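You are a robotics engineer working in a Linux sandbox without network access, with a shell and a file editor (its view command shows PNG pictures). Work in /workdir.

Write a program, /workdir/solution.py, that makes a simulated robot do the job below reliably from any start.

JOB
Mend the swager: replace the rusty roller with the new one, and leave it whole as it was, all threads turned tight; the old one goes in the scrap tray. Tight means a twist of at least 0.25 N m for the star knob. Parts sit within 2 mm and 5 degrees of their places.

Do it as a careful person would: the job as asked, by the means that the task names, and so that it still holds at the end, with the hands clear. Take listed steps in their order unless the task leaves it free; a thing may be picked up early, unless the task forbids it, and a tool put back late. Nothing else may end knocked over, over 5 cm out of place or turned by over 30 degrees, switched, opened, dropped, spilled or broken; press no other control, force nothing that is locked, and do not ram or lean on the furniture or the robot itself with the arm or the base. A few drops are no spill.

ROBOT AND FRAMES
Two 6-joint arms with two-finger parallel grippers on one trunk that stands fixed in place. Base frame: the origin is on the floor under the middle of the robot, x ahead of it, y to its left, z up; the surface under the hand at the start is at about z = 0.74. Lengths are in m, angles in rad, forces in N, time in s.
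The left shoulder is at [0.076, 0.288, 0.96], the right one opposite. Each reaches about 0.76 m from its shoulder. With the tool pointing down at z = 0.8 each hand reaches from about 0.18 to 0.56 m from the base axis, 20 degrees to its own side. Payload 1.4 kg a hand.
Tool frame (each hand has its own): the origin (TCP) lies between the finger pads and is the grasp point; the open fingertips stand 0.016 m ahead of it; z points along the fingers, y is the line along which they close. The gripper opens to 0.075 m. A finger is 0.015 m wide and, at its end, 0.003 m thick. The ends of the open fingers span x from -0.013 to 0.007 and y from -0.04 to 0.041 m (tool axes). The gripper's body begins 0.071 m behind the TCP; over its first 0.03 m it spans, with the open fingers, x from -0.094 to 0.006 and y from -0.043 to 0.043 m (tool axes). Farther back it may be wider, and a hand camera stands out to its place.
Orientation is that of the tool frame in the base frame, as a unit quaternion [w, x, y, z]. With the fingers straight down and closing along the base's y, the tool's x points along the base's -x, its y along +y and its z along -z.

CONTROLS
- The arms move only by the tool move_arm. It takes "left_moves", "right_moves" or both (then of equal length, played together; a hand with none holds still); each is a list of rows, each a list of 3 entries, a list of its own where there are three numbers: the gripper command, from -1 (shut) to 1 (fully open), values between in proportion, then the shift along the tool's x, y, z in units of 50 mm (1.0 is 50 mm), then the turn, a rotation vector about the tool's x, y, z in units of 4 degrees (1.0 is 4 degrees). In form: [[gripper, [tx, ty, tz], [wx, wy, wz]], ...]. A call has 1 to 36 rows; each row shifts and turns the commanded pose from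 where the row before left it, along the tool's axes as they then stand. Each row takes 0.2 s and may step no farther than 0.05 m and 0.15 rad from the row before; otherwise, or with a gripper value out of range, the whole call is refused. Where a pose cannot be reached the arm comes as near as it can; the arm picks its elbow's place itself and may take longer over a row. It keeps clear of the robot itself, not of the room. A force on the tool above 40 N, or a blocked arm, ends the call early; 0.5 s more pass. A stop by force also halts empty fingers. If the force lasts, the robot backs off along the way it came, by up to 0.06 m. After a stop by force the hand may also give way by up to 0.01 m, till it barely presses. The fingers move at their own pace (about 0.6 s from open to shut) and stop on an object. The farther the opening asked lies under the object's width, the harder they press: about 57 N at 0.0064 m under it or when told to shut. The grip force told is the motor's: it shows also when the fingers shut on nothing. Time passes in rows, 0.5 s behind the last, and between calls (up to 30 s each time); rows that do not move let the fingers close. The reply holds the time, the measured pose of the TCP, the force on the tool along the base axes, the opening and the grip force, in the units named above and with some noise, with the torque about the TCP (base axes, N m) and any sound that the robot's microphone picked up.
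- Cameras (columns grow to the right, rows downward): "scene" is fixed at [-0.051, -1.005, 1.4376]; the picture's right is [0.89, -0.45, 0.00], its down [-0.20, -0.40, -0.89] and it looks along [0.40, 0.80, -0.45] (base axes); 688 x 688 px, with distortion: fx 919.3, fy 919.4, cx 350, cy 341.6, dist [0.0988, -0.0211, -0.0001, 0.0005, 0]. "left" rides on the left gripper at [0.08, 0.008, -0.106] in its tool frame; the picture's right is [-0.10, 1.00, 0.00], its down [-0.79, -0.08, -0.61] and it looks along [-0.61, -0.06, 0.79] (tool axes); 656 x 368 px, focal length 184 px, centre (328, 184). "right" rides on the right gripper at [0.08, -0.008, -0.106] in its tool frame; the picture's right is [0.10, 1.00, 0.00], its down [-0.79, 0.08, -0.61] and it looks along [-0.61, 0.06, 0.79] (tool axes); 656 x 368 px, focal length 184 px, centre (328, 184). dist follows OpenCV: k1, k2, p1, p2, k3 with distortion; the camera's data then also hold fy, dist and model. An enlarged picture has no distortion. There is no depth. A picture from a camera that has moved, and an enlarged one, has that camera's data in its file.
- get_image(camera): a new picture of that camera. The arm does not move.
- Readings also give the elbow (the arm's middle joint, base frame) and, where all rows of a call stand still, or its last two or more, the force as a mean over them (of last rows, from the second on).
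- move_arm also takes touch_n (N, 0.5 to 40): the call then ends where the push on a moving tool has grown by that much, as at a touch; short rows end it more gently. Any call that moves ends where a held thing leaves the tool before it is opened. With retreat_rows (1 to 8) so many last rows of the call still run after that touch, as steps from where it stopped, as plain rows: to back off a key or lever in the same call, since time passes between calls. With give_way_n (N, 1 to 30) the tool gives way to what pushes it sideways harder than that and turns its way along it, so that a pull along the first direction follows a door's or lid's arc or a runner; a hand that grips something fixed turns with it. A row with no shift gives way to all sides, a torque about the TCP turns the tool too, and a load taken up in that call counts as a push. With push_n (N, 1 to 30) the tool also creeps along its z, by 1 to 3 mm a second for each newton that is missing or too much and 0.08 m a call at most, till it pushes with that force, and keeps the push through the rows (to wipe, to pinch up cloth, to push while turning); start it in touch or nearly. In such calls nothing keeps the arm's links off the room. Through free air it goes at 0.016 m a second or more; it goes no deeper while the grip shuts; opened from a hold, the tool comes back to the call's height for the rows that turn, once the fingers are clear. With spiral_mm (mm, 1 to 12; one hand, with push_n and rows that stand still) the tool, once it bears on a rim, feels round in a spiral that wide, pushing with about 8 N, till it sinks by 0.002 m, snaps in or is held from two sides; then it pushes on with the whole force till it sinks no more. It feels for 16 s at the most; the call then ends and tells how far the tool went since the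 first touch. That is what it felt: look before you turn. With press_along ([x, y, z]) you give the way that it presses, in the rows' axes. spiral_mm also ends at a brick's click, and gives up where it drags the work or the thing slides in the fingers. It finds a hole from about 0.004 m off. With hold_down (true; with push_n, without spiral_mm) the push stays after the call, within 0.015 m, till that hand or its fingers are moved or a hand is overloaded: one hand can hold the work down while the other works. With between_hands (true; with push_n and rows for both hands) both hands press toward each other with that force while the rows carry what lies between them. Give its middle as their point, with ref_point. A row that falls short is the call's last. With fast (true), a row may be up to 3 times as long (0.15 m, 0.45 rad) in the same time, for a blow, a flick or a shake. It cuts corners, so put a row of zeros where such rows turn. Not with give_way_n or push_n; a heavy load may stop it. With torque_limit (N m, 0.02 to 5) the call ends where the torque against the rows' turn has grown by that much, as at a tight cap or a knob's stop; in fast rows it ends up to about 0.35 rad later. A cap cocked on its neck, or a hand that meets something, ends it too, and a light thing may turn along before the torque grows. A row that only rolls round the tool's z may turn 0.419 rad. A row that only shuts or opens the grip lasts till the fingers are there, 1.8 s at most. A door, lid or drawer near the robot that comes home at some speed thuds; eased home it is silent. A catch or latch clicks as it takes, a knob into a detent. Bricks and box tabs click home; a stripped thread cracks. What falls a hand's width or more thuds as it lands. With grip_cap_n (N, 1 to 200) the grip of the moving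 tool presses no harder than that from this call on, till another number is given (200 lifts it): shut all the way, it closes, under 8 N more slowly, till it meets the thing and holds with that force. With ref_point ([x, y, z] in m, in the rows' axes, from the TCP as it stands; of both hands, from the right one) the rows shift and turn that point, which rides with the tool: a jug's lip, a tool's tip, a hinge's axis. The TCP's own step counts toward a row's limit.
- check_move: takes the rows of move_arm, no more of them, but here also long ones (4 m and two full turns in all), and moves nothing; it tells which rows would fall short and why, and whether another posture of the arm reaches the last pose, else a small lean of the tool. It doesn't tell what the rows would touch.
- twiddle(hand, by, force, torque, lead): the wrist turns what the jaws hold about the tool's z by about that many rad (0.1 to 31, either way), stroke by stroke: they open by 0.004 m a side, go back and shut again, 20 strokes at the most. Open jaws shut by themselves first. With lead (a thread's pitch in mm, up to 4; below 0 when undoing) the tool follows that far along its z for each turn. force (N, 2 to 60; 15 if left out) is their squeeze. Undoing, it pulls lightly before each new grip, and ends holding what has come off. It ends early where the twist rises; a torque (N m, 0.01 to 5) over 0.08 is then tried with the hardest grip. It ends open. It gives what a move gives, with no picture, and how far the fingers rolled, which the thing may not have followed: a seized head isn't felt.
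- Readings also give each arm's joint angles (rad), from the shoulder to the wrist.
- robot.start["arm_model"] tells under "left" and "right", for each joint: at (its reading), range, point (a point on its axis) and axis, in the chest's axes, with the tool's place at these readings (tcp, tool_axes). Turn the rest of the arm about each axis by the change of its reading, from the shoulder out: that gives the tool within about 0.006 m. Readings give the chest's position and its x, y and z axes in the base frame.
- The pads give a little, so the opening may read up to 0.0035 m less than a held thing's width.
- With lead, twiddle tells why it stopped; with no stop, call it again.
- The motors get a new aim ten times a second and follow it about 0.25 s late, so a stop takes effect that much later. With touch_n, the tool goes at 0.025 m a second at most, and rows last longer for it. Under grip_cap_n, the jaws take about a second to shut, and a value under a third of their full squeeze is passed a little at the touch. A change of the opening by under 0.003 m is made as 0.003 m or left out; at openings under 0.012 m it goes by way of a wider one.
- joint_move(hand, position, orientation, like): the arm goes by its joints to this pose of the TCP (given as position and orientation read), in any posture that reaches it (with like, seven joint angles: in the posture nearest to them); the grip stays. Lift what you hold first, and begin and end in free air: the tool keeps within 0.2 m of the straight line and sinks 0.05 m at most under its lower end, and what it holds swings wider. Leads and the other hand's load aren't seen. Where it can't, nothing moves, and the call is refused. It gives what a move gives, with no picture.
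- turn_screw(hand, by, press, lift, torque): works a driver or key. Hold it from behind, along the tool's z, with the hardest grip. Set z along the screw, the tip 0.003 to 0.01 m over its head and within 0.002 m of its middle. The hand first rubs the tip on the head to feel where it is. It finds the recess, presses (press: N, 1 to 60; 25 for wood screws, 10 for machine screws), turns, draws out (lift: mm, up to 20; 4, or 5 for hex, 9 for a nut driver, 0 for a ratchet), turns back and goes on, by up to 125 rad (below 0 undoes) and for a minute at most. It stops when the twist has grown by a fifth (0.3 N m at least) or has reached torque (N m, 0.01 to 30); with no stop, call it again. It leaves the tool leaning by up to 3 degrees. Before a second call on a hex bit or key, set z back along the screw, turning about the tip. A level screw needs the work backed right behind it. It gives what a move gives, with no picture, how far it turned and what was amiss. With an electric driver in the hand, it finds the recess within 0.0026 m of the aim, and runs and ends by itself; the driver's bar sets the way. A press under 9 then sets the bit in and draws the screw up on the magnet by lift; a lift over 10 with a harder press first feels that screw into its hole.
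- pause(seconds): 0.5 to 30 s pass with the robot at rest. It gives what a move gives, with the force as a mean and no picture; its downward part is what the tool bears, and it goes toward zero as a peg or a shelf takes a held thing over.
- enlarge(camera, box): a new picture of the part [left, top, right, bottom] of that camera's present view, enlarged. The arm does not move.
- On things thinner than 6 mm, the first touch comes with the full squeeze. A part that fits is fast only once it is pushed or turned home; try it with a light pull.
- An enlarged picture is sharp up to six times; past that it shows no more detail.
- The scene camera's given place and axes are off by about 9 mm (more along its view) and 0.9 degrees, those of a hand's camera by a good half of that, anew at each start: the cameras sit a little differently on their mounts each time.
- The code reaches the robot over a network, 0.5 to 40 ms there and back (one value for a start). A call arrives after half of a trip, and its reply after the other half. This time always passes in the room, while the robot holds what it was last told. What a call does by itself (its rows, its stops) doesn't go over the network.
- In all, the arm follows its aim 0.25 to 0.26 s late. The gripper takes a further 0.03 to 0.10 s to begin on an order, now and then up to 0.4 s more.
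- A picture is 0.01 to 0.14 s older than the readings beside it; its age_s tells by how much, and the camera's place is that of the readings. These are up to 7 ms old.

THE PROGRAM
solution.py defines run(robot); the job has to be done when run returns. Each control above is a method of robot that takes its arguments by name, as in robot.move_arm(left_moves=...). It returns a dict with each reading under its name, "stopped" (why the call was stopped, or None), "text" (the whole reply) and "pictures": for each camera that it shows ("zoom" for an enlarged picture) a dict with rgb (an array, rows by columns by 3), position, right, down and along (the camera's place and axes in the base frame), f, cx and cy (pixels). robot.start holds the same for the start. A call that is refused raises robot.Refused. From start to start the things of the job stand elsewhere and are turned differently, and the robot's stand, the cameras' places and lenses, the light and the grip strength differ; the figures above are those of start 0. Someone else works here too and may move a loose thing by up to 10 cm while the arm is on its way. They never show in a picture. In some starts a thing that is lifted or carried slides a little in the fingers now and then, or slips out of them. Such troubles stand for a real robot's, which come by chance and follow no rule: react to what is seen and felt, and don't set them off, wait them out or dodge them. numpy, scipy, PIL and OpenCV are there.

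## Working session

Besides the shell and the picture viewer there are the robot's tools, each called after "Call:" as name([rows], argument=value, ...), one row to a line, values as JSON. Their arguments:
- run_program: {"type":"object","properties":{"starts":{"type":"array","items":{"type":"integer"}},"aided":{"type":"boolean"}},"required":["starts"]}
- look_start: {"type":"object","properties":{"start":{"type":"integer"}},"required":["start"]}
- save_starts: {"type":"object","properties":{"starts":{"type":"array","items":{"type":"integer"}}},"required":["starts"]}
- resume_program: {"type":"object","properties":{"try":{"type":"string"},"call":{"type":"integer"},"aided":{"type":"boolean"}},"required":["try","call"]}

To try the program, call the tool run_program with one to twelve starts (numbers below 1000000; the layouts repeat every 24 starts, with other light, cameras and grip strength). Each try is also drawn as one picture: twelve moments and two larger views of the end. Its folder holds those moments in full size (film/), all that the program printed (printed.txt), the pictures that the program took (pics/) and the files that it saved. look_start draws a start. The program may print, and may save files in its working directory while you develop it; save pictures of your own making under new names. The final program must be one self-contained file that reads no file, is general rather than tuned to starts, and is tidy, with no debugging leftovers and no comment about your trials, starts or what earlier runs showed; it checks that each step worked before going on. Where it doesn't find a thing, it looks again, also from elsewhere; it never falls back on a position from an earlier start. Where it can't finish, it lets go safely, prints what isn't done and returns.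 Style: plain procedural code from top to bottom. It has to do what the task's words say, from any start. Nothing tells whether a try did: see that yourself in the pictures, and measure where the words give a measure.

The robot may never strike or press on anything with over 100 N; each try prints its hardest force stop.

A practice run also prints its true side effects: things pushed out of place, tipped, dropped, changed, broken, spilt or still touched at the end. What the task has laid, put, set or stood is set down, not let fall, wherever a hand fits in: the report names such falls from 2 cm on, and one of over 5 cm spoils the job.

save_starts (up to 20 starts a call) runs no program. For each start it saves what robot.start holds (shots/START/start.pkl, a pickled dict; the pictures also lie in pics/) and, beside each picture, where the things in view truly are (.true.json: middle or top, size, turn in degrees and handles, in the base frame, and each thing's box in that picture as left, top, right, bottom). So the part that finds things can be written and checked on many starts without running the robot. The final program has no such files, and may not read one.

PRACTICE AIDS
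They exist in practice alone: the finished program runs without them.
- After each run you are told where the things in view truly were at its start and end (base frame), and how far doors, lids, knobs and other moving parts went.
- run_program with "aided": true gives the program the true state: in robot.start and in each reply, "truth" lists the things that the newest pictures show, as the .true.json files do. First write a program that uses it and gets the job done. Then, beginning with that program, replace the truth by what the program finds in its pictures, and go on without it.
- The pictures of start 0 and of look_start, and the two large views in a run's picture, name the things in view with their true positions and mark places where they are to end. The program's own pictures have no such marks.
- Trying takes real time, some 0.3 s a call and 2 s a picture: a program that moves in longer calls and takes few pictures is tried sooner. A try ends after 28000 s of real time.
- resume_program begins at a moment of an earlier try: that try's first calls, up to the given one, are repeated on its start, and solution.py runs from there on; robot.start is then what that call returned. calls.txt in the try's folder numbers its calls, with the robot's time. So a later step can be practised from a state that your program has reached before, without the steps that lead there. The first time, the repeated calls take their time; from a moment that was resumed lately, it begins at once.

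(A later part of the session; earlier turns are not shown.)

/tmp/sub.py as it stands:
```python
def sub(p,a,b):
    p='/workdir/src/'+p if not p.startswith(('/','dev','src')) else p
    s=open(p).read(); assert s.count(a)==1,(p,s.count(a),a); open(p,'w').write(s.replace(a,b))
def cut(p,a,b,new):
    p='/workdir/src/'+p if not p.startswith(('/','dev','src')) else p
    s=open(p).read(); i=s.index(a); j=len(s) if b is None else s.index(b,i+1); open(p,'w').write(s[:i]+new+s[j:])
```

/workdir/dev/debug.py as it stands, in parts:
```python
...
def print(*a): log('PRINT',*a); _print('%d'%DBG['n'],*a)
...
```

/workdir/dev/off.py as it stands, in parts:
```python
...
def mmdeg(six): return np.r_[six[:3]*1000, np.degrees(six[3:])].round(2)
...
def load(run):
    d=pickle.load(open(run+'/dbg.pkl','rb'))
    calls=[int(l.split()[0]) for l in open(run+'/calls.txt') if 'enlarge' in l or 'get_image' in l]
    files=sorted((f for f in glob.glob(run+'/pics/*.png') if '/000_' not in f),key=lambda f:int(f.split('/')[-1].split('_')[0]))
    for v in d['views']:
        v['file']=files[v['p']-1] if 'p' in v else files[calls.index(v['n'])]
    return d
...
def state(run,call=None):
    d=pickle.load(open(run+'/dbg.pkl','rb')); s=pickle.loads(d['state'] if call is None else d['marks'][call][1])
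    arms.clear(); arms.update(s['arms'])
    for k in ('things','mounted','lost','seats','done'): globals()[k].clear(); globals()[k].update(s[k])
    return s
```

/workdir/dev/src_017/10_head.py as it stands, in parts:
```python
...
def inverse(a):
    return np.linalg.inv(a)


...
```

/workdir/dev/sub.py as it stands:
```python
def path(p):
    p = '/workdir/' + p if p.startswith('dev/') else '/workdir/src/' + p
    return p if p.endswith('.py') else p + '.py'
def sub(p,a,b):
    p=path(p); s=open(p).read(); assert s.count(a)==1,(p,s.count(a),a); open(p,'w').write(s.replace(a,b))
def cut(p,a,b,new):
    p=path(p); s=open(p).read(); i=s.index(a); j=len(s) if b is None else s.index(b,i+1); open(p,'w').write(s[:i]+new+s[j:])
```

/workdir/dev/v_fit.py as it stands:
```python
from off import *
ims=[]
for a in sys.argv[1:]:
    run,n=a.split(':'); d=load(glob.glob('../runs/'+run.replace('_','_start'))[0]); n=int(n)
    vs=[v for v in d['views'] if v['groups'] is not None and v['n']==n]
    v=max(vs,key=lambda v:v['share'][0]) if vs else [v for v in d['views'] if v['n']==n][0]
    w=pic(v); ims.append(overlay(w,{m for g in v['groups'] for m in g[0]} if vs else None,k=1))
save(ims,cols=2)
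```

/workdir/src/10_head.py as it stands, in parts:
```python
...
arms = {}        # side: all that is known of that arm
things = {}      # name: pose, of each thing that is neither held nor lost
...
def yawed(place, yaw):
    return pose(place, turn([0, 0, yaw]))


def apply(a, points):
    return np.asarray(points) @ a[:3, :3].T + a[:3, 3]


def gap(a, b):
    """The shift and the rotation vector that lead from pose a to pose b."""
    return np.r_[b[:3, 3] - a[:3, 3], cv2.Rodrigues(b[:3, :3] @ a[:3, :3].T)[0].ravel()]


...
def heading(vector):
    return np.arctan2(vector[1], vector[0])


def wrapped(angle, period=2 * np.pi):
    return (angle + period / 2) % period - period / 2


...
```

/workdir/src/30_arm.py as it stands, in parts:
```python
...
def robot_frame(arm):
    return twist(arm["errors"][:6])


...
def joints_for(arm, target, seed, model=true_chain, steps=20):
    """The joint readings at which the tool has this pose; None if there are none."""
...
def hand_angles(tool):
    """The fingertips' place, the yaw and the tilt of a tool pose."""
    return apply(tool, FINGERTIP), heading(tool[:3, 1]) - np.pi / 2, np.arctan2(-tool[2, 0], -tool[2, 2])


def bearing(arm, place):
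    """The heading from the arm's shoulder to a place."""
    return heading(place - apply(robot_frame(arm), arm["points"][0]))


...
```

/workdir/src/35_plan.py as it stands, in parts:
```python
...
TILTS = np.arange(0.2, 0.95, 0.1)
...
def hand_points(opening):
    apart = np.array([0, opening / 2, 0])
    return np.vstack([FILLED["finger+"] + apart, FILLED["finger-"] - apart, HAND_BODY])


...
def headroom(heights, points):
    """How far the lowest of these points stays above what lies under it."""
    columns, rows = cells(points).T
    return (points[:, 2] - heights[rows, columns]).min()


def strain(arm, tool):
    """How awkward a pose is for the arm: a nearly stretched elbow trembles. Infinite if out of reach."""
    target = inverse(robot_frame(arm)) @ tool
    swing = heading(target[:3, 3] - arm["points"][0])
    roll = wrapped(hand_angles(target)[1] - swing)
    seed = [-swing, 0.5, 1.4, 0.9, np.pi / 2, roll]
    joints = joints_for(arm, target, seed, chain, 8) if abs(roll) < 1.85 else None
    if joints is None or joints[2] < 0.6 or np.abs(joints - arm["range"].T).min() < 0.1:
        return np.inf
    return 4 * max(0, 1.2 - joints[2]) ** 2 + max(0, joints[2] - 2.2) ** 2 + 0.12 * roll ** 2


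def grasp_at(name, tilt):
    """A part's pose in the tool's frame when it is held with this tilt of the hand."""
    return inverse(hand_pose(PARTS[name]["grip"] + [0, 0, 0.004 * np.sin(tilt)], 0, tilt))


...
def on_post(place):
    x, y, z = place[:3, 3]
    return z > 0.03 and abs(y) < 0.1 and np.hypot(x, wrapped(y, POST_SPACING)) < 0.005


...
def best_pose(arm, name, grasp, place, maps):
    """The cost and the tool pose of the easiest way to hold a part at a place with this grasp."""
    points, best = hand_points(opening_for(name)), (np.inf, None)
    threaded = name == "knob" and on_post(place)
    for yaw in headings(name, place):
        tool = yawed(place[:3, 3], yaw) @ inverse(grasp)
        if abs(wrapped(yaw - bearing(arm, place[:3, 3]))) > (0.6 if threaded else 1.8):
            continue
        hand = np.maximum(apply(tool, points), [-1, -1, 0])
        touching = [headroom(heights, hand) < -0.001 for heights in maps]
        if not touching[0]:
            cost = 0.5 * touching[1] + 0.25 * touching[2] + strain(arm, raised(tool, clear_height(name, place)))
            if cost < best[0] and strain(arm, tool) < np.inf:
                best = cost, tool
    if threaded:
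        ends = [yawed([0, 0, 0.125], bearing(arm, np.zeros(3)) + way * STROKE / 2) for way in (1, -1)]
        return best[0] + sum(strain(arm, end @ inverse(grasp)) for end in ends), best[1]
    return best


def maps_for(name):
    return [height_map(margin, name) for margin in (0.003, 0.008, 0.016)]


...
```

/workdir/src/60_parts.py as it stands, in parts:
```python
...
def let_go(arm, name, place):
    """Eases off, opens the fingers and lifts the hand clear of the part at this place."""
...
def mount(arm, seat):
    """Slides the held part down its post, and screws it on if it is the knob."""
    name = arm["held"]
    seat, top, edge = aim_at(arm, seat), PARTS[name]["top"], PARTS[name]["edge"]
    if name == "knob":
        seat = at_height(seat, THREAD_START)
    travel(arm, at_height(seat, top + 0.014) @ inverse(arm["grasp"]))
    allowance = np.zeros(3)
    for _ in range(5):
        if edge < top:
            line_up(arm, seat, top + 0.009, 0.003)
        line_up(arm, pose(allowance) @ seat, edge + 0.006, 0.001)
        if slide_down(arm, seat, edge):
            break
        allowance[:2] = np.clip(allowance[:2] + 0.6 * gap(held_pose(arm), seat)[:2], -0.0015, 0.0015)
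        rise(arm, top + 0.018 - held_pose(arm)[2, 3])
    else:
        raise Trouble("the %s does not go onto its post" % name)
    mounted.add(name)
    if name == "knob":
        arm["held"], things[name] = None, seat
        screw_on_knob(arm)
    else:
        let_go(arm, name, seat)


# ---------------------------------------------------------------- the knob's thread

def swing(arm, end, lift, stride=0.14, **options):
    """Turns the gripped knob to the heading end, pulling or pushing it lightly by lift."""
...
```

View /tmp/a.png

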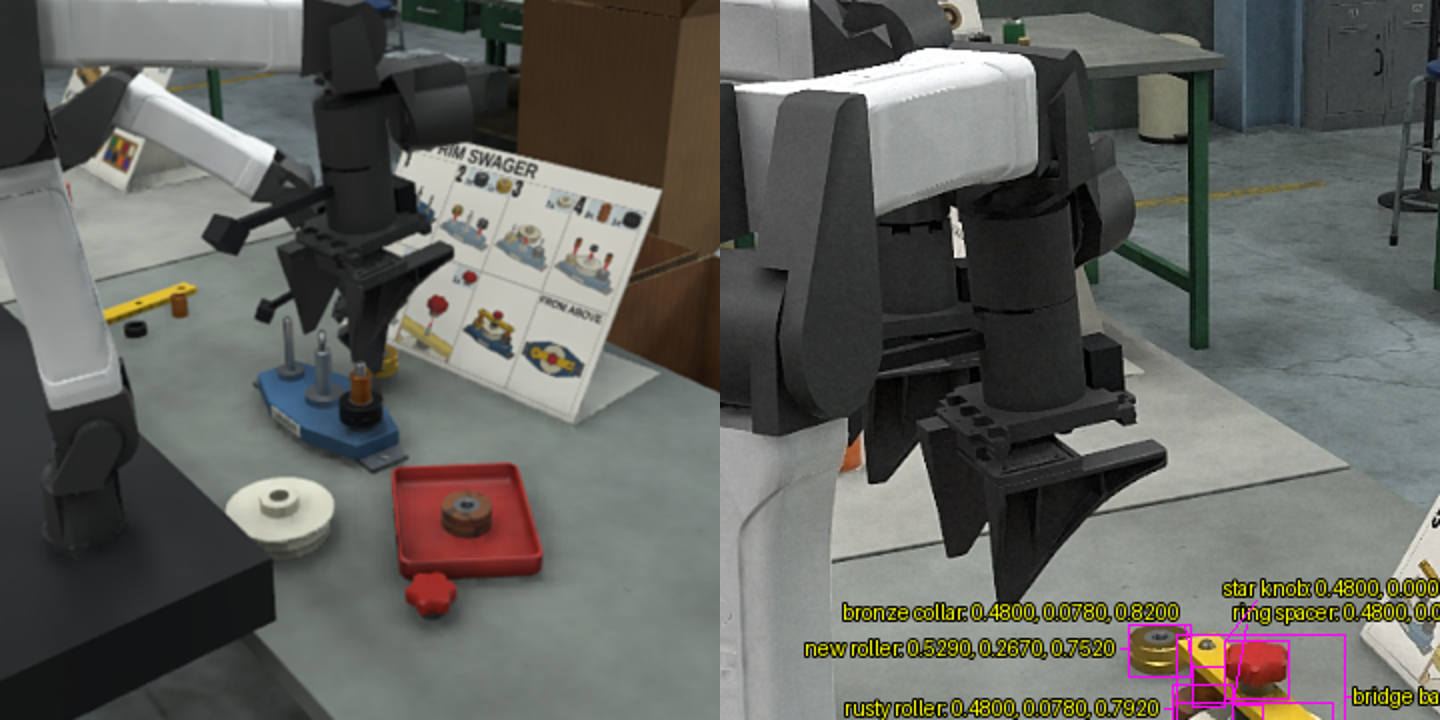

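```bash
cd /workdir/dev && cat > q.py <<'EOF'
from off import *
for run in ('024_start17','024_start20','024_start22','021_start5','023_start14','023_start11'):
    d=load('../runs/'+run); n=[k for k,(t,_) in d['marks'].items() if t=='take_off knob'][0]; state('../runs/'+run,n)
    maps=maps_for('knob'); print(run,d['S'])
    for side,arm in arms.items():
        print('  ',side,'dist %.3f'%norm(apply(robot_frame(arm),arm['points'][0])[:2]),np.array([best_pose(arm,'knob',grasp_at('knob',t),things['knob'],maps)[0] for t in TILTS]),np.array([strain(arm,yawed([0,0,.135],bearing(arm,np.zeros(3)))@inverse(grasp_at('knob',t))) for t in TILTS]))
print(arm['range'])
EOF
python q.py
```

```text
024_start17 [ 0.48 -0.05  0.74]
   left dist 0.556 [ inf  inf  inf  inf  inf 2.14 1.13 0.61] [ inf  inf  inf 0.22 0.   0.   0.   0.  ]
   right dist 0.495 [inf inf inf inf inf inf inf inf] [0.98 0.13 0.   0.   0.   0.   0.   0.  ]
024_start20 [0.48 0.   0.74]
   left dist 0.519 [ inf  inf 2.29 1.11 0.59 0.35 0.29 0.29] [ inf 0.82 0.09 0.   0.   0.   0.   0.  ]
   right dist 0.521 [inf inf inf inf inf inf inf inf] [ inf 0.93 0.11 0.   0.   0.   0.   0.  ]
024_start22 [ 0.48 -0.1   0.74]
   left dist 0.588 [inf inf inf inf inf inf inf inf] [ inf  inf  inf  inf 0.34 0.   0.   0.  ]
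   right dist 0.472 [0.91 0.39 0.29 0.3  0.3   inf  inf  inf] [0.2 0.  0.  0.  0.  0.  0.  0. ]
021_start5 [0.48 0.   0.74]
   left dist 0.523 [ inf  inf 2.98 1.4  0.74 0.41 0.3  0.3 ] [ inf 1.08 0.14 0.   0.   0.   0.   0.  ]
   right dist 0.518 [inf inf inf inf inf inf inf inf] [ inf 0.79 0.08 0.   0.   0.   0.   0.  ]
023_start14 [ 0.43 -0.1   0.74]
   left dist 0.551 [ inf  inf  inf  inf  inf 1.67 0.89 0.48] [ inf  inf 1.13 0.15 0.   0.   0.   0.  ]
   right dist 0.432 [0.29 0.3  0.3  0.3   inf  inf  inf  inf] [0.   0.   0.   0.   0.   0.   0.   0.01]
023_start11 [0.43 0.   0.74]
   left dist 0.485 [1.96 0.79 0.4  0.29 0.29 0.29 0.29 0.3 ] [0.55 0.04 0.   0.   0.   0.   0.   0.  ]
   right dist 0.481 [inf inf inf inf inf inf inf inf] [ inf 0.01 0.   0.   0.   0.   0.   0.  ]
[[-2.58  3.02]
 [-1.54  2.06]
 [ 0.03  3.05]
 [-1.54  1.54]
 [ 0.03  3.11]
 [-2.06  2.06]]
```

```bash
cd /workdir/dev && cat > q.py <<'EOF'
from off import *
for run in ('024_start17',):
    d=load('../runs/'+run); n=[k for k,(t,_) in d['marks'].items() if t=='take_off knob'][0]; state('../runs/'+run,n)
    maps=maps_for('knob'); print(run,d['S'])
    for side,arm in arms.items():
        b=bearing(arm,np.zeros(3)); print(side,np.degrees(b))
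        for t in (.3,.5,.7):
            for a in (-60,-30,0,30,60):
                tool=yawed([0,0,.125],b+np.radians(a))@inverse(grasp_at('knob',t))
                target=inverse(robot_frame(arm))@tool; sw=heading(target[:3,3]-arm['points'][0]); roll=wrapped(hand_angles(target)[1]-sw)
                j=joints_for(arm,target,[-sw,.5,1.4,.9,np.pi/2,roll],chain,8); j2=joints_for(arm,target,[-sw,.5,1.4,.9,np.pi/2,roll],chain,40)
                print(t,a,'%.2f'%strain(arm,tool),j,j2,[round(headroom(h,np.maximum(apply(tool,hand_points(.057)),[-1,-1,0]))*1000) for h in maps])
EOF
python q.py
```

```text
024_start17 [ 0.48 -0.05  0.74]
left -38.38838178227273
0.3 -60 inf None None [68, 54, 29]
0.3 -30 inf None None [68, 29, 29]
0.3 0 inf None None [29, 29, 29]
0.3 30 inf None None [29, 29, 29]
0.3 60 inf None None [29, 29, 29]
0.5 -60 inf None None [68, 54, 29]
0.5 -30 0.48 [ 0.68  0.92  0.86  0.93  1.31 -0.51] [ 0.68  0.92  0.86  0.93  1.31 -0.51] [48, 31, 29]
0.5 0 0.16 [ 0.73  0.85  1.    0.79  1.57 -0.  ] [ 0.73  0.85  1.    0.79  1.57 -0.  ] [29, 29, 29]
0.5 30 0.48 [0.78 0.92 0.86 0.93 1.83 0.51] [0.78 0.92 0.86 0.93 1.83 0.51] [29, 29, 29]
0.5 60 inf None None [29, 29, 29]
0.7 -60 1.06 [ 0.59  1.02  0.72  1.1   0.93 -1.09] [ 0.59  1.02  0.72  1.1   0.93 -1.09] [68, 50, 29]
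0.7 -30 0.03 [ 0.64  0.72  1.29  0.53  1.19 -0.49] [ 0.64  0.72  1.29  0.53  1.19 -0.49] [45, 30, 29]
0.7 0 0.00 [ 0.73  0.65  1.43  0.36  1.57 -0.  ] [ 0.73  0.65  1.43  0.36  1.57 -0.  ] [29, 29, 29]
0.7 30 0.03 [0.82 0.72 1.29 0.53 1.95 0.49] [0.82 0.72 1.29 0.53 1.95 0.49] [29, 29, 29]
0.7 60 1.06 [0.87 1.02 0.72 1.1  2.21 1.09] [0.87 1.02 0.72 1.1  2.21 1.09] [29, 29, 29]
right 30.70227103576974
0.3 -60 inf None [0.56 0.89 0.87 1.23 1.83 1.05] [29, 29, 29]
0.3 -30 0.18 [0.56 0.82 1.01 1.05 1.72 0.52] [0.56 0.82 1.01 1.05 1.72 0.52] [29, 29, 29]
0.3 0 0.08 [ 0.54  0.79  1.06  0.99  1.57 -0.  ] [ 0.54  0.79  1.06  0.99  1.57 -0.  ] [29, 29, 29]
0.3 30 0.18 [ 0.53  0.82  1.01  1.05  1.42 -0.52] [ 0.53  0.82  1.01  1.05  1.42 -0.52] [40, 29, 29]
0.3 60 inf None [ 0.52  0.89  0.87  1.23  1.31 -1.05] [68, 54, 29]
0.5 -60 inf None [0.63 0.77 1.11 1.03 2.02 1.09] [29, 29, 29]
0.5 -30 0.03 [0.6  0.62 1.38 0.71 1.84 0.52] [0.6  0.62 1.38 0.71 1.84 0.52] [29, 29, 29]
0.5 0 0.00 [ 0.54  0.58  1.46  0.6   1.57 -0.  ] [ 0.54  0.58  1.46  0.6   1.57 -0.  ] [29, 29, 29]
0.5 30 0.03 [ 0.49  0.62  1.38  0.71  1.31 -0.52] [ 0.49  0.62  1.38  0.71  1.31 -0.52] [38, 29, 29]
0.5 60 inf None [ 0.45  0.77  1.11  1.03  1.12 -1.09] [68, 54, 29]
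0.7 -60 inf None [0.7  0.69 1.3  0.86 2.22 1.11] [29, 29, 29]
0.7 -30 0.03 [0.64 0.49 1.66 0.39 1.96 0.5 ] [0.64 0.49 1.66 0.39 1.96 0.5 ] [29, 29, 29]
0.7 0 0.00 [ 0.54  0.43  1.78  0.24  1.57 -0.  ] [ 0.54  0.43  1.78  0.24  1.57 -0.  ] [29, 29, 29]
0.7 30 0.03 [ 0.44  0.49  1.66  0.39  1.18 -0.5 ] [ 0.44  0.49  1.66  0.39  1.18 -0.5 ] [36, 29, 29]
0.7 60 inf None [ 0.38  0.7   1.3   0.86  0.92 -1.11] [68, 54, 29]
```

```bash
cd /workdir/dev && python - <<'EOF'
from sub import *
sub('35_plan','seed = [-swing, 0.5, 1.4, 0.9, np.pi / 2, roll]','seed = [-arm["sign"] * swing, 0.5, 1.4, 0.9, np.pi / 2, arm["sign"] * roll]')
sub('35_plan','threaded = name == "knob" and on_post(place)','threaded = name == "knob" and name in mounted')
sub('60_parts','''    """Slides the held part down its post, and screws it on if it is the knob."""''','''    """Slides the held part down its post; the knob goes as far as the start of its thread."""''')
cut('60_parts','''    if name == "knob":
        arm["held"], things[name] = None, seat''','''

# ---------------------------------------------------------------- the knob's thread''','''    let_go(arm, name, seat)
''')
EOF
python v_fit.py 024_17:438 024_17:454 024_17:478 024_17:586 024_19:355 024_19:366; cat > q.py <<'EOF'
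from off import *
d=load('../runs/024_start17')
for n in (438,454,478,586):
    print(n,[('%.2f'%v['share'][0],mmdeg(gap(np.eye(4),inverse([u for u in d['views'] if u['n']==n][0]['before']['knob'])@v['poses']['knob']))[[0,2,4]].round().tolist()) for v in d['views'] if v['n']==n and v['groups']])
EOF
python q.py
```

```text
438 [('0.39', [0.0, -3.0, 1.0]), ('0.39', [0.0, -3.0, 1.0]), ('0.39', [0.0, -3.0, 1.0]), ('0.39', [0.0, -3.0, 1.0]), ('0.44', [-0.0, -3.0, 2.0]), ('0.10', [3.0, 3.0, 1.0]), ('0.40', [5.0, -3.0, 4.0]), ('0.47', [-0.0, -3.0, 2.0]), ('0.06', [1.0, -10.0, 2.0])]
454 [('0.48', [0.0, -3.0, 1.0]), ('0.47', [0.0, -3.0, 1.0]), ('0.47', [0.0, -3.0, 1.0]), ('0.48', [0.0, -3.0, 1.0]), ('0.50', [-1.0, -3.0, 2.0]), ('0.09', [3.0, 4.0, 2.0]), ('0.49', [7.0, -3.0, 3.0]), ('0.50', [-1.0, -3.0, 2.0]), ('0.06', [-0.0, -7.0, 5.0])]
478 [('0.54', [0.0, -3.0, 1.0]), ('0.52', [0.0, -3.0, 1.0]), ('0.52', [0.0, -3.0, 1.0]), ('0.52', [0.0, -3.0, 1.0]), ('0.53', [-0.0, -3.0, 1.0]), ('0.16', [1.0, 4.0, -3.0]), ('0.49', [0.0, -3.0, 1.0]), ('0.51', [-0.0, -3.0, 1.0]), ('0.09', [-2.0, -8.0, 7.0])]
586 [('0.49', [-0.0, 0.0, -0.0]), ('0.46', [-3.0, 0.0, 0.0]), ('0.06', [3.0, -5.0, 8.0]), ('0.39', [-1.0, 0.0, -0.0]), ('0.45', [-4.0, 1.0, 1.0]), ('0.36', [4.0, 0.0, 4.0]), ('0.36', [3.0, -0.0, -1.0]), ('0.42', [-5.0, 1.0, 1.0]), ('0.04', [-2.0, -10.0, 7.0])]
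```

View /tmp/a.png

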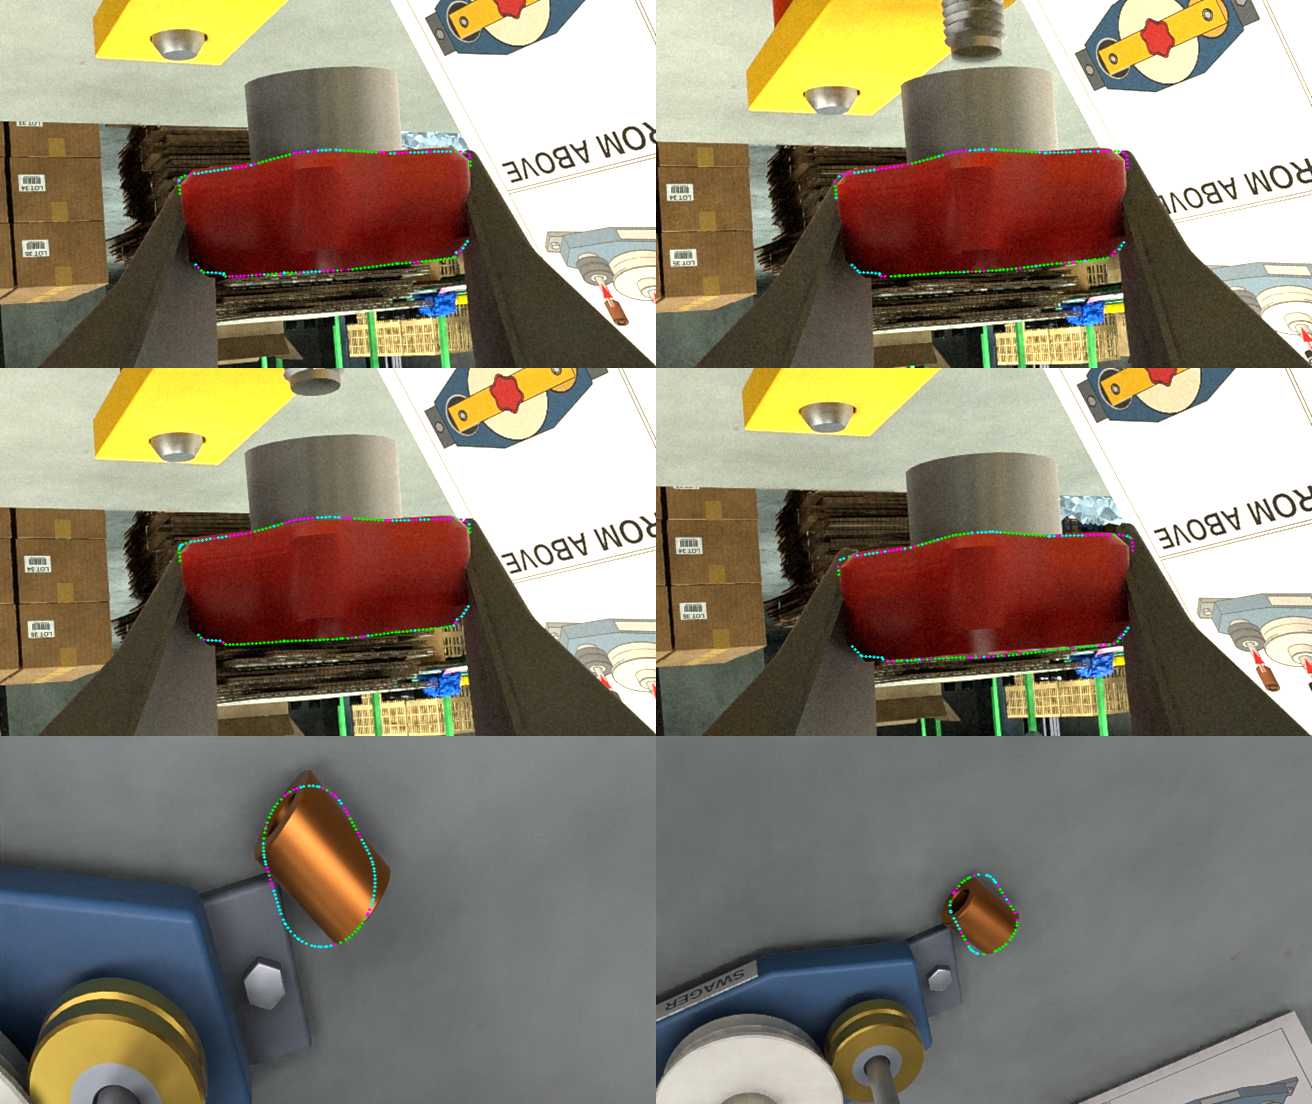

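```bash
cd /workdir && wc -l src/*.py && cat src/10_head.py src/20_shapes.py src/30_arm.py
```

```text
   92 src/10_head.py
  137 src/20_shapes.py
  228 src/30_arm.py
  186 src/35_plan.py
  232 src/40_vision.py
  278 src/50_survey.py
  283 src/60_parts.py
  124 src/90_run.py
 1560 total
"""Mend the swager: strip it down to the rusty roller, swap the roller, build it up again.

The hand cameras measure everything by fitting the outlines of known shapes to their pictures.
All places are kept in the swager's frame: origin on the bench under the middle post, x away
from the robot, y to the left, z up. Poses are 4 x 4 matrices; lengths are in metres, except
in the descriptions of shapes, which are in millimetres.
"""
import cv2
import numpy as np
from numpy.linalg import inv as inverse, norm
from scipy.spatial import ConvexHull

BENCH_HEIGHT = 0.74
POST_SPACING = 0.078
JOINTS = [0, 1, 3, 4, 5, 6]
FULL_OPENING = 0.075
FINGERTIP = np.array([-0.001, 0.0, 0.016])

arms = {}        # side: all that is known of that arm
things = {}      # name: pose, of each thing that is neither held nor lost
lost = {}        # name: the pose where it was last thought to be
seats = {}       # name: the pose in which the part belongs on the swager
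mounted = set()  # the parts that are on their posts
done = set()     # the closing steps that are done


class Trouble(Exception):
    """A step that did not work."""


class Astray(Trouble):
    """A thing, named by the first argument, is not where it was thought to be."""


# ---------------------------------------------------------------- poses

def turn(vector):
    return cv2.Rodrigues(np.array(vector, float))[0]


def pose(place=(0, 0, 0), axes=np.eye(3)):
    result = np.eye(4)
    result[:3, :3], result[:3, 3] = axes, place
    return result


def twist(six):
    return pose(six[:3], turn(six[3:]))


def yawed(place, yaw):
    return pose(place, turn([0, 0, yaw]))


def apply(a, points):
    return np.asarray(points) @ a[:3, :3].T + a[:3, 3]


def gap(a, b):
    """The shift and the rotation vector that lead from pose a to pose b."""
    return np.r_[b[:3, 3] - a[:3, 3], cv2.Rodrigues(b[:3, :3] @ a[:3, :3].T)[0].ravel()]


def moved(a, six):
    return pose(a[:3, 3] + six[:3], turn(six[3:]) @ a[:3, :3])


def raised(a, height):
    return pose(a[:3, 3] + [0, 0, height], a[:3, :3])


def at_height(a, height):
    return raised(a, height - a[2, 3])


def apart(a, b):
    return norm(a[:2, 3] - b[:2, 3])


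def heading(vector):
    return np.arctan2(vector[1], vector[0])


def wrapped(angle, period=2 * np.pi):
    return (angle + period / 2) % period - period / 2


def squared_up(axes):
    u, _, v = np.linalg.svd(axes)
    return u @ v


# ---------------------------------------------------------------- shapes

# Ranges of log(red / green), log(green / blue) and brightness, all relative to the bare bench.
COLOURS = {
    "bench": [(-0.07, 0.06), (-0.08, 0.06), (0.27, 1.5)],
    "steel": [(-0.15, 0.15), (-0.2, 0.2), (0.5, 9.0)],
    "white": [(-0.04, 0.14), (-0.04, 0.18), (0.55, 9.0)],
    "bright white": [(0.02, 0.12), (0.02, 0.14), (1.3, 9.0)],
    "dark": [(-0.3, 0.25), (-0.3, 0.3), (-1.0, 0.72)],
    "black": [(-0.3, 0.25), (-0.3, 0.3), (0.0, 0.45)],
    "blue": [(-0.9, -0.1), (-0.8, -0.14), (0.24, 9.0)],
    "yellow": [(-0.05, 0.45), (0.4, 4.0), (0.25, 9.0)],
    "brass": [(-0.05, 0.45), (0.2, 4.0), (0.25, 9.0)],
    "orange": [(0.4, 1.1), (0.35, 4.0), (0.2, 9.0)],
    "bronze": [(0.3, 1.1), (0.22, 4.0), (0.2, 9.0)],
    "rust": [(0.18, 0.95), (0.05, 0.4), (0.18, 9.0)],
    "red": [(0.18, 3.0), (-0.25, 0.25), (0.2, 9.0)],
    "deep red": [(0.6, 3.0), (-0.25, 0.3), (0.2, 9.0)],
}
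HUES = list(COLOURS)
RANGES = np.array(list(COLOURS.values()), np.float32)


def solid(corners, colour):
    """The convex hull of some corners, with what is needed to draw its outline."""
    corners = np.array(corners, float) / 1000
    hull = ConvexHull(corners)
    face, k = np.divmod(np.arange(hull.simplices.size), 3)
    other = hull.neighbors[face, k]
    bend = (hull.equations[face, :3] * hull.equations[other, :3]).sum(1)
    keep = (face < other) & (bend < 0.99999)
    face, k, other = face[keep], k[keep], other[keep]
    middle = corners.mean(0)
    return {"corners": corners, "colour": HUES.index(colour), "middle": middle,
            "radius": norm(corners - middle, axis=1).max(),
            "edges": np.c_[hull.simplices[face, (k + 1) % 3], hull.simplices[face, (k + 2) % 3]],
            "sides": hull.equations[np.c_[face, other]],
            "planes": np.unique(hull.equations.round(7), axis=0)}


def lathe(profile, y=0):
    angles = np.arange(48) * np.pi / 24
    return [(r * np.cos(a), y + r * np.sin(a), z) for r, z in profile for a in angles]


def drum(radius, low, high, bevel=0.0, y=0):
    return lathe([(radius - bevel, low), (radius, low + bevel),
                  (radius, high - bevel), (radius - bevel, high)], y)


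def mirrored(corners):
    return [(i * x, j * y, z) for x, y, z in corners for i in (1, -1) for j in (1, -1)]


def box(xs, ys, zs):
    return [(x, y, z) for x in xs for y in ys for z in zs]


def roller_shape(colour):
    return [solid(drum(25.95, 0, 24, 1.0), colour), solid(drum(13.5, -0.05, 24.05), "steel")]


def knob_shape():
    lobes = np.array(mirrored([(x, y - bevel, z) for z, bevel in ((14.5, 0), (25.5, 0), (28.5, 2.7))
                               for x, y in ((0.3, 24.1), (2.5, 23.7), (9.8, 17.05))]))
    return [solid(lobes @ turn([0, 0, np.pi / 2 + k * np.pi / 3]).T, "red") for k in range(3)] + [
        solid(drum(11.8, 0, 14.5), "steel")]


def finger_shape(sign):
    tip = box((3.5, -6.6), (0, 1.8), [16]) + box([6.3], (0, 1.8), [12.8])
    knee = box([6.3], (0, 6.3), [-13.4]) + box([-18], (0, 5), [4])
    root = [(6.3, 2.5, -42), (6.6, 17.8, -42), (-58.5, 2.5, -42), (-58.5, 12, -42)]
    heel = box((6.5, -85), (3, 22), [-70])
    return [solid(np.array(corners) * [1, sign, 1], "black")
            for corners in (tip + knee, knee + root, root + heel)]


def base_shape():
    plate = mirrored([(55.7, 40.3, 9.5), (29.7, 111.8, 9.5), (55.7, 40.3, 28.6), (29.7, 111.8, 28.6),
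                      (54.5, 40.1, 8.3), (28.8, 110.6, 8.3), (54.5, 40.1, 29.8), (28.8, 110.6, 29.8)])
    shape = [solid(plate, "blue"), solid(box((-56.8, -50), (-32, 32), (12, 27.3)), "white"),
             solid(mirrored([(29, 137, 0), (29, 137, 6)]), "steel"),
             solid(drum(10, 30, 97), "steel"), solid(drum(4.9, 90, 122), "steel")]
    return shape + [solid(lathe([(6, 30), (6, 107), (3.8, 112)], y), "steel") for y in (78, -78)]


def tray_shape():
    rim = np.array(mirrored([(x - inset, y - inset, z) for x, y in ((85, 62), (82.7, 67.7), (77, 70))
                             for z, inset in ((0, 3), (3, 0), (25, 0))]))
    walls = [rim[sign * rim[:, axis] > edge] for axis, edge in ((0, 79), (1, 64)) for sign in (1, -1)]
    floor = box((-80, 80), (-65, 65), (0, 4))
    labels = [solid(box((-42, 42), (69 * sign, 70.6 * sign), (-0.3, 21)), "steel") for sign in (1, -1)]
    return [solid(corners, "red") for corners in [floor] + walls] + labels


SHAPES = {
    "base": base_shape(),
    "black roller": roller_shape("black"),
    "rusty roller": roller_shape("rust"),
    "new roller": roller_shape("brass"),
    "disc": [solid(drum(50.4, 0.5, 25.5), "white"), solid(drum(55.9, 25.4, 28.6), "white"),
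             solid(drum(20, 28, 43), "white")],
    "spacer": [solid(drum(15.9, 0, 14, 0.4), "dark")],
    "collar": [solid(drum(11.85, 0, 33, 0.4), "bronze")],
    "far collar": [solid(drum(11.85, 0, 33, 0.4), "bronze")],
    "bar": [solid(mirrored([(95.95, 15.9, 0.2), (95.95, 15.9, 9.9)]), "yellow")],
    "knob": knob_shape(),
    "tray": tray_shape(),
    "finger+": finger_shape(1),
    "finger-": finger_shape(-1),
    "palm": [solid(box((10, -94), (-55, 55), (-68, -100)), "steel")],
}
GRIPPER = ("finger+", "finger-", "palm")


def part(grip, width, top, edge, weight, period=0.0):
    return {"grip": np.array(grip) / 1000, "width": width / 1000, "top": top / 1000, "edge": edge / 1000,
            "weight": weight, "period": period}


# For each part: where the fingertips go and how wide it is there; the height of its post and of
# the edge where the fit gets close; its weight in N; the turn that maps it onto itself, if not round.
PARTS = {
    "knob": part((0, 0, 12), 41, 123, 123, 0.8, np.pi / 3),
    "bar": part((-14, 0, 3), 31.8, 123, 123, 2.2, np.pi),
    "collar": part((0, 0, 14), 23.7, 112, 112, 1.0),
    "spacer": part((0, 0, 5), 31.6, 123, 97, 0.5),
    "disc": part((0, 0, 32.5), 40, 123, 97, 3.0),
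    "rusty roller": part((0, 0, 7), 52, 112, 112, 4.0),
    "new roller": part((0, 0, 7), 52, 112, 112, 4.0),
}
STACK = ["disc", "spacer", "collar", "bar", "knob"]
PITCH = 0.0015
THREAD_START = 0.117
TIGHTENING_TORQUE = 0.52

# ---------------------------------------------------------------- the arms

# An arm's errors: the pose of the robot's base (6), joint offsets (6), each joint's give under
# the hand's weight (6), and a remainder (6) that holds only near the posture last seen.
ERROR_SPREAD = np.array([0.05, 0.05, 0.004, 0.002, 0.002, 0.05] + [0.035] * 6
                        + [0.001, 0.04, 0.04, 0.1, 0.1, 0.001] + [0.001] * 3 + [0.003] * 3)
JOINT_STIFFNESS = np.array([70, 70, 70, 12, 12, 12])


def camera_pose(picture):
    return pose(picture["position"], squared_up(np.c_[picture["right"], picture["down"], picture["along"]]))


def read_pose(reply, side):
    w, *v = reply[side + "_orientation"]
    axes = turn(np.array(v) / norm(v) * 2 * np.arctan2(norm(v), w))
    return pose(reply[side + "_position"], axes)


def new_arm(robot, side):
    model, chest = robot.start["arm_model"][side], np.array(robot.start["chest position"])
    axes = np.array(model["axis"])[JOINTS]
    picture = robot.start["pictures"][side]
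    mount = inverse(read_pose(robot.start, side)) @ camera_pose(picture)
    arm = {"robot": robot, "side": side, "sign": 1 if side == "left" else -1,
           "zero": np.array(model["at"])[JOINTS], "range": np.array(model["range"])[JOINTS],
           "points": np.array(model["point"])[JOINTS] + chest,
           "axes": axes / norm(axes, axis=1)[:, None],
           "tool": pose(model["tcp"] + chest, squared_up(np.array(model["tool_axes"]).T)),
           "lens": {"f": picture["f"], "centre": np.array([picture["cx"], picture["cy"]]),
                    "size": np.array(picture["rgb"].shape[1::-1])},
           "mount": mount,
           "errors": np.zeros(24), "doubt": np.diag(ERROR_SPREAD ** 2), "seen at": None,
           "opening": FULL_OPENING, "held": None, "grasp": None, "lead": np.zeros(6)}
    arm["errors"][2] = -BENCH_HEIGHT
    take_readings(arm, robot.start)
    arm["aim"] = arm["joints"]
    return arm


def chain(arm, joints):
    """The tool's pose in the robot's frame at these joint angles, and its Jacobian."""
    rotation, shift, points, axes = np.eye(3), np.zeros(3), [], []
    for point, axis, angle in zip(arm["points"], arm["axes"], joints - arm["zero"]):
        points.append(rotation @ point + shift)
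        axes.append(rotation @ axis)
        rotation = rotation @ turn(axis * angle)
        shift = points[-1] - rotation @ point
    tool = pose(shift, rotation) @ arm["tool"]
    return tool, np.hstack([np.cross(axes, tool[:3, 3] - points), axes]).T


def weight_levers(arm, joints):
    tool, jacobian = chain(arm, joints)
    return jacobian[2] + np.cross(jacobian[3:].T, tool[:3, :3] @ [-0.04, 0, -0.1])[:, 2]


def robot_frame(arm):
    return twist(arm["errors"][:6])


def true_chain(arm, joints):
    """The tool's true pose in the swager's frame at these joint readings, and its Jacobian."""
    errors, base = arm["errors"], robot_frame(arm)
    tool, jacobian = chain(arm, joints + errors[6:12] + errors[12:18] * weight_levers(arm, joints))
    return moved(base @ tool, errors[18:]), np.kron(np.eye(2), base[:3, :3]) @ jacobian


def joints_for(arm, target, seed, model=true_chain, steps=20):
    """The joint readings at which the tool has this pose; None if there are none."""
    joints = np.array(seed, float)
    for _ in range(steps):
        tool, jacobian = model(arm, joints)
        miss = gap(tool, target)
        if np.abs(miss).max() < 2e-5:
            return joints
        step = np.linalg.solve(jacobian.T @ jacobian + 1e-6 * np.eye(6), jacobian.T @ miss)
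        joints = np.clip(joints + step / max(1, np.abs(step).max() / 0.4), *arm["range"].T)
    return None


def take_readings(arm, reply):
    side = arm["side"]
    joints = np.array(reply[side + "_joint angles"])[JOINTS]
    finer = joints_for(arm, read_pose(reply, side), joints, chain)
    arm["joints"] = joints if finer is None else finer
    arm["width"] = reply[side + "_width"]
    arm["force"] = np.array(reply[side + "_ft_force"])
    arm["torque"] = np.array(reply[side + "_ft_torque"])


def tool_pose(arm):
    return true_chain(arm, arm["joints"])[0]


def held_pose(arm):
    return tool_pose(arm) @ arm["grasp"]


def learn_errors(arm, tool, weight):
    """Kalman update of the arm's errors from a measured tool pose with this information matrix."""
    joints = arm["joints"]
    if arm["seen at"] is not None:
        kept = np.exp(-0.2 - norm(joints - arm["seen at"]) / 0.6)
        fade = np.r_[np.ones(18), np.full(6, kept)]
        arm["errors"] = arm["errors"] * fade
        arm["doubt"] = arm["doubt"] * np.outer(fade, fade) + np.diag((1 - fade ** 2) * ERROR_SPREAD ** 2)
    before, firmness = arm["errors"].copy(), inverse(arm["doubt"])
    for _ in range(4):
        expected, jacobian = true_chain(arm, joints)
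        by_base = np.eye(6)
        by_base[:3, 3:] = np.cross(np.eye(3), expected[:3, 3] - arm["errors"][:3]).T
        slope = np.hstack([by_base, jacobian, jacobian * weight_levers(arm, joints), np.eye(6)])
        total = firmness + slope.T @ weight @ slope
        pull = slope.T @ weight @ gap(expected, tool) + firmness @ (before - arm["errors"])
        arm["errors"] = arm["errors"] + np.linalg.solve(total, pull)
    arm["doubt"], arm["seen at"] = inverse(total), joints


def hand_pose(tip, yaw, tilt):
    """The tool's pose with the fingertips at tip, leaning forward by tilt along the heading yaw."""
    axes = turn([0, 0, yaw]) @ turn([0, -tilt, 0]) @ np.diag([-1.0, 1.0, -1.0])
    return pose(tip - axes @ FINGERTIP, axes)


def hand_angles(tool):
    """The fingertips' place, the yaw and the tilt of a tool pose."""
    return apply(tool, FINGERTIP), heading(tool[:3, 1]) - np.pi / 2, np.arctan2(-tool[2, 0], -tool[2, 2])


def bearing(arm, place):
    """The heading from the arm's shoulder to a place."""
    return heading(place - apply(robot_frame(arm), arm["points"][0]))


def still(arm, count=1):
    return [[2 * arm["opening"] / FULL_OPENING - 1, [0, 0, 0], [0, 0, 0]]] * count


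def send(arm, rows, **options):
    """Plays rows; returns why they were stopped, if they were."""
    for first in range(0, len(rows), 36):
        reply = arm["robot"].move_arm(**{arm["side"] + "_moves": rows[first:first + 36]}, **options)
        take_readings(arm, reply)
        if reply["stopped"]:
            arm["aim"], arm["lead"] = arm["joints"], np.zeros(6)
        name = arm["held"]
        if name and (arm["width"] < 0.7 * PARTS[name]["width"] or "left the tool" in (reply["stopped"] or "")):
            things[name], arm["held"] = held_pose(arm), None
            raise Astray(name, "slipped out of the fingers")
        if reply["stopped"]:
            return reply["stopped"]
    return None


def follow(arm, path, **options):
    """Leads the aim through true poses. In contact the tool stays behind its aim and presses.

    The soft joints sag under a held part, so their command leads the aim by that much.
    """
    rows, joints, lead = [], arm["aim"], arm["lead"]
    weight = PARTS[arm["held"]]["weight"] if arm["held"] else 0
    for target in path:
        following = joints_for(arm, target, joints)
        if following is None:
            if target is path[-1]:
                raise Trouble("a pose is out of reach")
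            continue
        start = joints + lead
        joints, lead = following, weight * chain(arm, following)[1][2] / JOINT_STIFFNESS
        whole = gap(chain(arm, start)[0], chain(arm, joints + lead)[0])
        count = int(max(norm(whole[:3]) / 0.045, norm(whole[3:]) / 0.145)) + 1
        tools = [chain(arm, between)[0] for between in np.linspace(start, joints + lead, count + 1)]
        for before, after in zip(tools, tools[1:]):
            step = gap(np.eye(4), inverse(before) @ after)
            rows.append([still(arm)[0][0], (step[:3] / 0.05).tolist(), (step[3:] / np.radians(4)).tolist()])
    arm["aim"], arm["lead"] = joints, lead
    return send(arm, rows + still(arm), **options)


def aimed_pose(arm):
    return true_chain(arm, arm["aim"])[0]


def line(start, end, stride):
    """Evenly spaced poses that take the fingertips along a straight line."""
    tip = pose(FINGERTIP)
    change = gap(start @ tip, end @ tip)
    count = int(max(norm(change[:3]) / stride, norm(change[3:]) / 0.11)) + 1
    return [moved(start @ tip, change * (k + 1) / count) @ inverse(tip) for k in range(count)]


def go(arm, target, stride=0.02, **options):
    return follow(arm, line(aimed_pose(arm), target, stride), **options)


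def rise(arm, height):
    go(arm, raised(tool_pose(arm), height), 0.01)


def sink(arm, depth):
    """Lowers the aim by a depth; returns how far the tool follows."""
    before = tool_pose(arm)[2, 3]
    go(arm, raised(aimed_pose(arm), -depth), 0.005)
    return before - tool_pose(arm)[2, 3]


def settle(arm, target, tolerance, tries=4):
    """Corrects the soft joints' lag until the tool stands at the target; tells if it came close.

    If it did, the tool is in free air, and what the command now has beyond the aim is kept.
    """
    for gain in [1.0, 1.0] + [0.7] * (tries - 2) + [0.0]:
        miss = gap(tool_pose(arm) @ pose(FINGERTIP), target @ pose(FINGERTIP))
        distance = norm(miss * [1, 1, 0.6, 0.05, 0.05, 0.05])
        if distance < tolerance or not gain:
            break
        go(arm, moved(aimed_pose(arm), gain * gap(tool_pose(arm), target)))
    if distance < 0.004:
        arm["aim"] = arm["joints"]
    return distance < 0.004


def set_fingers(arm, opening):
    arm["opening"] = float(np.clip(opening, 0, FULL_OPENING))
    send(arm, still(arm, 1))
```

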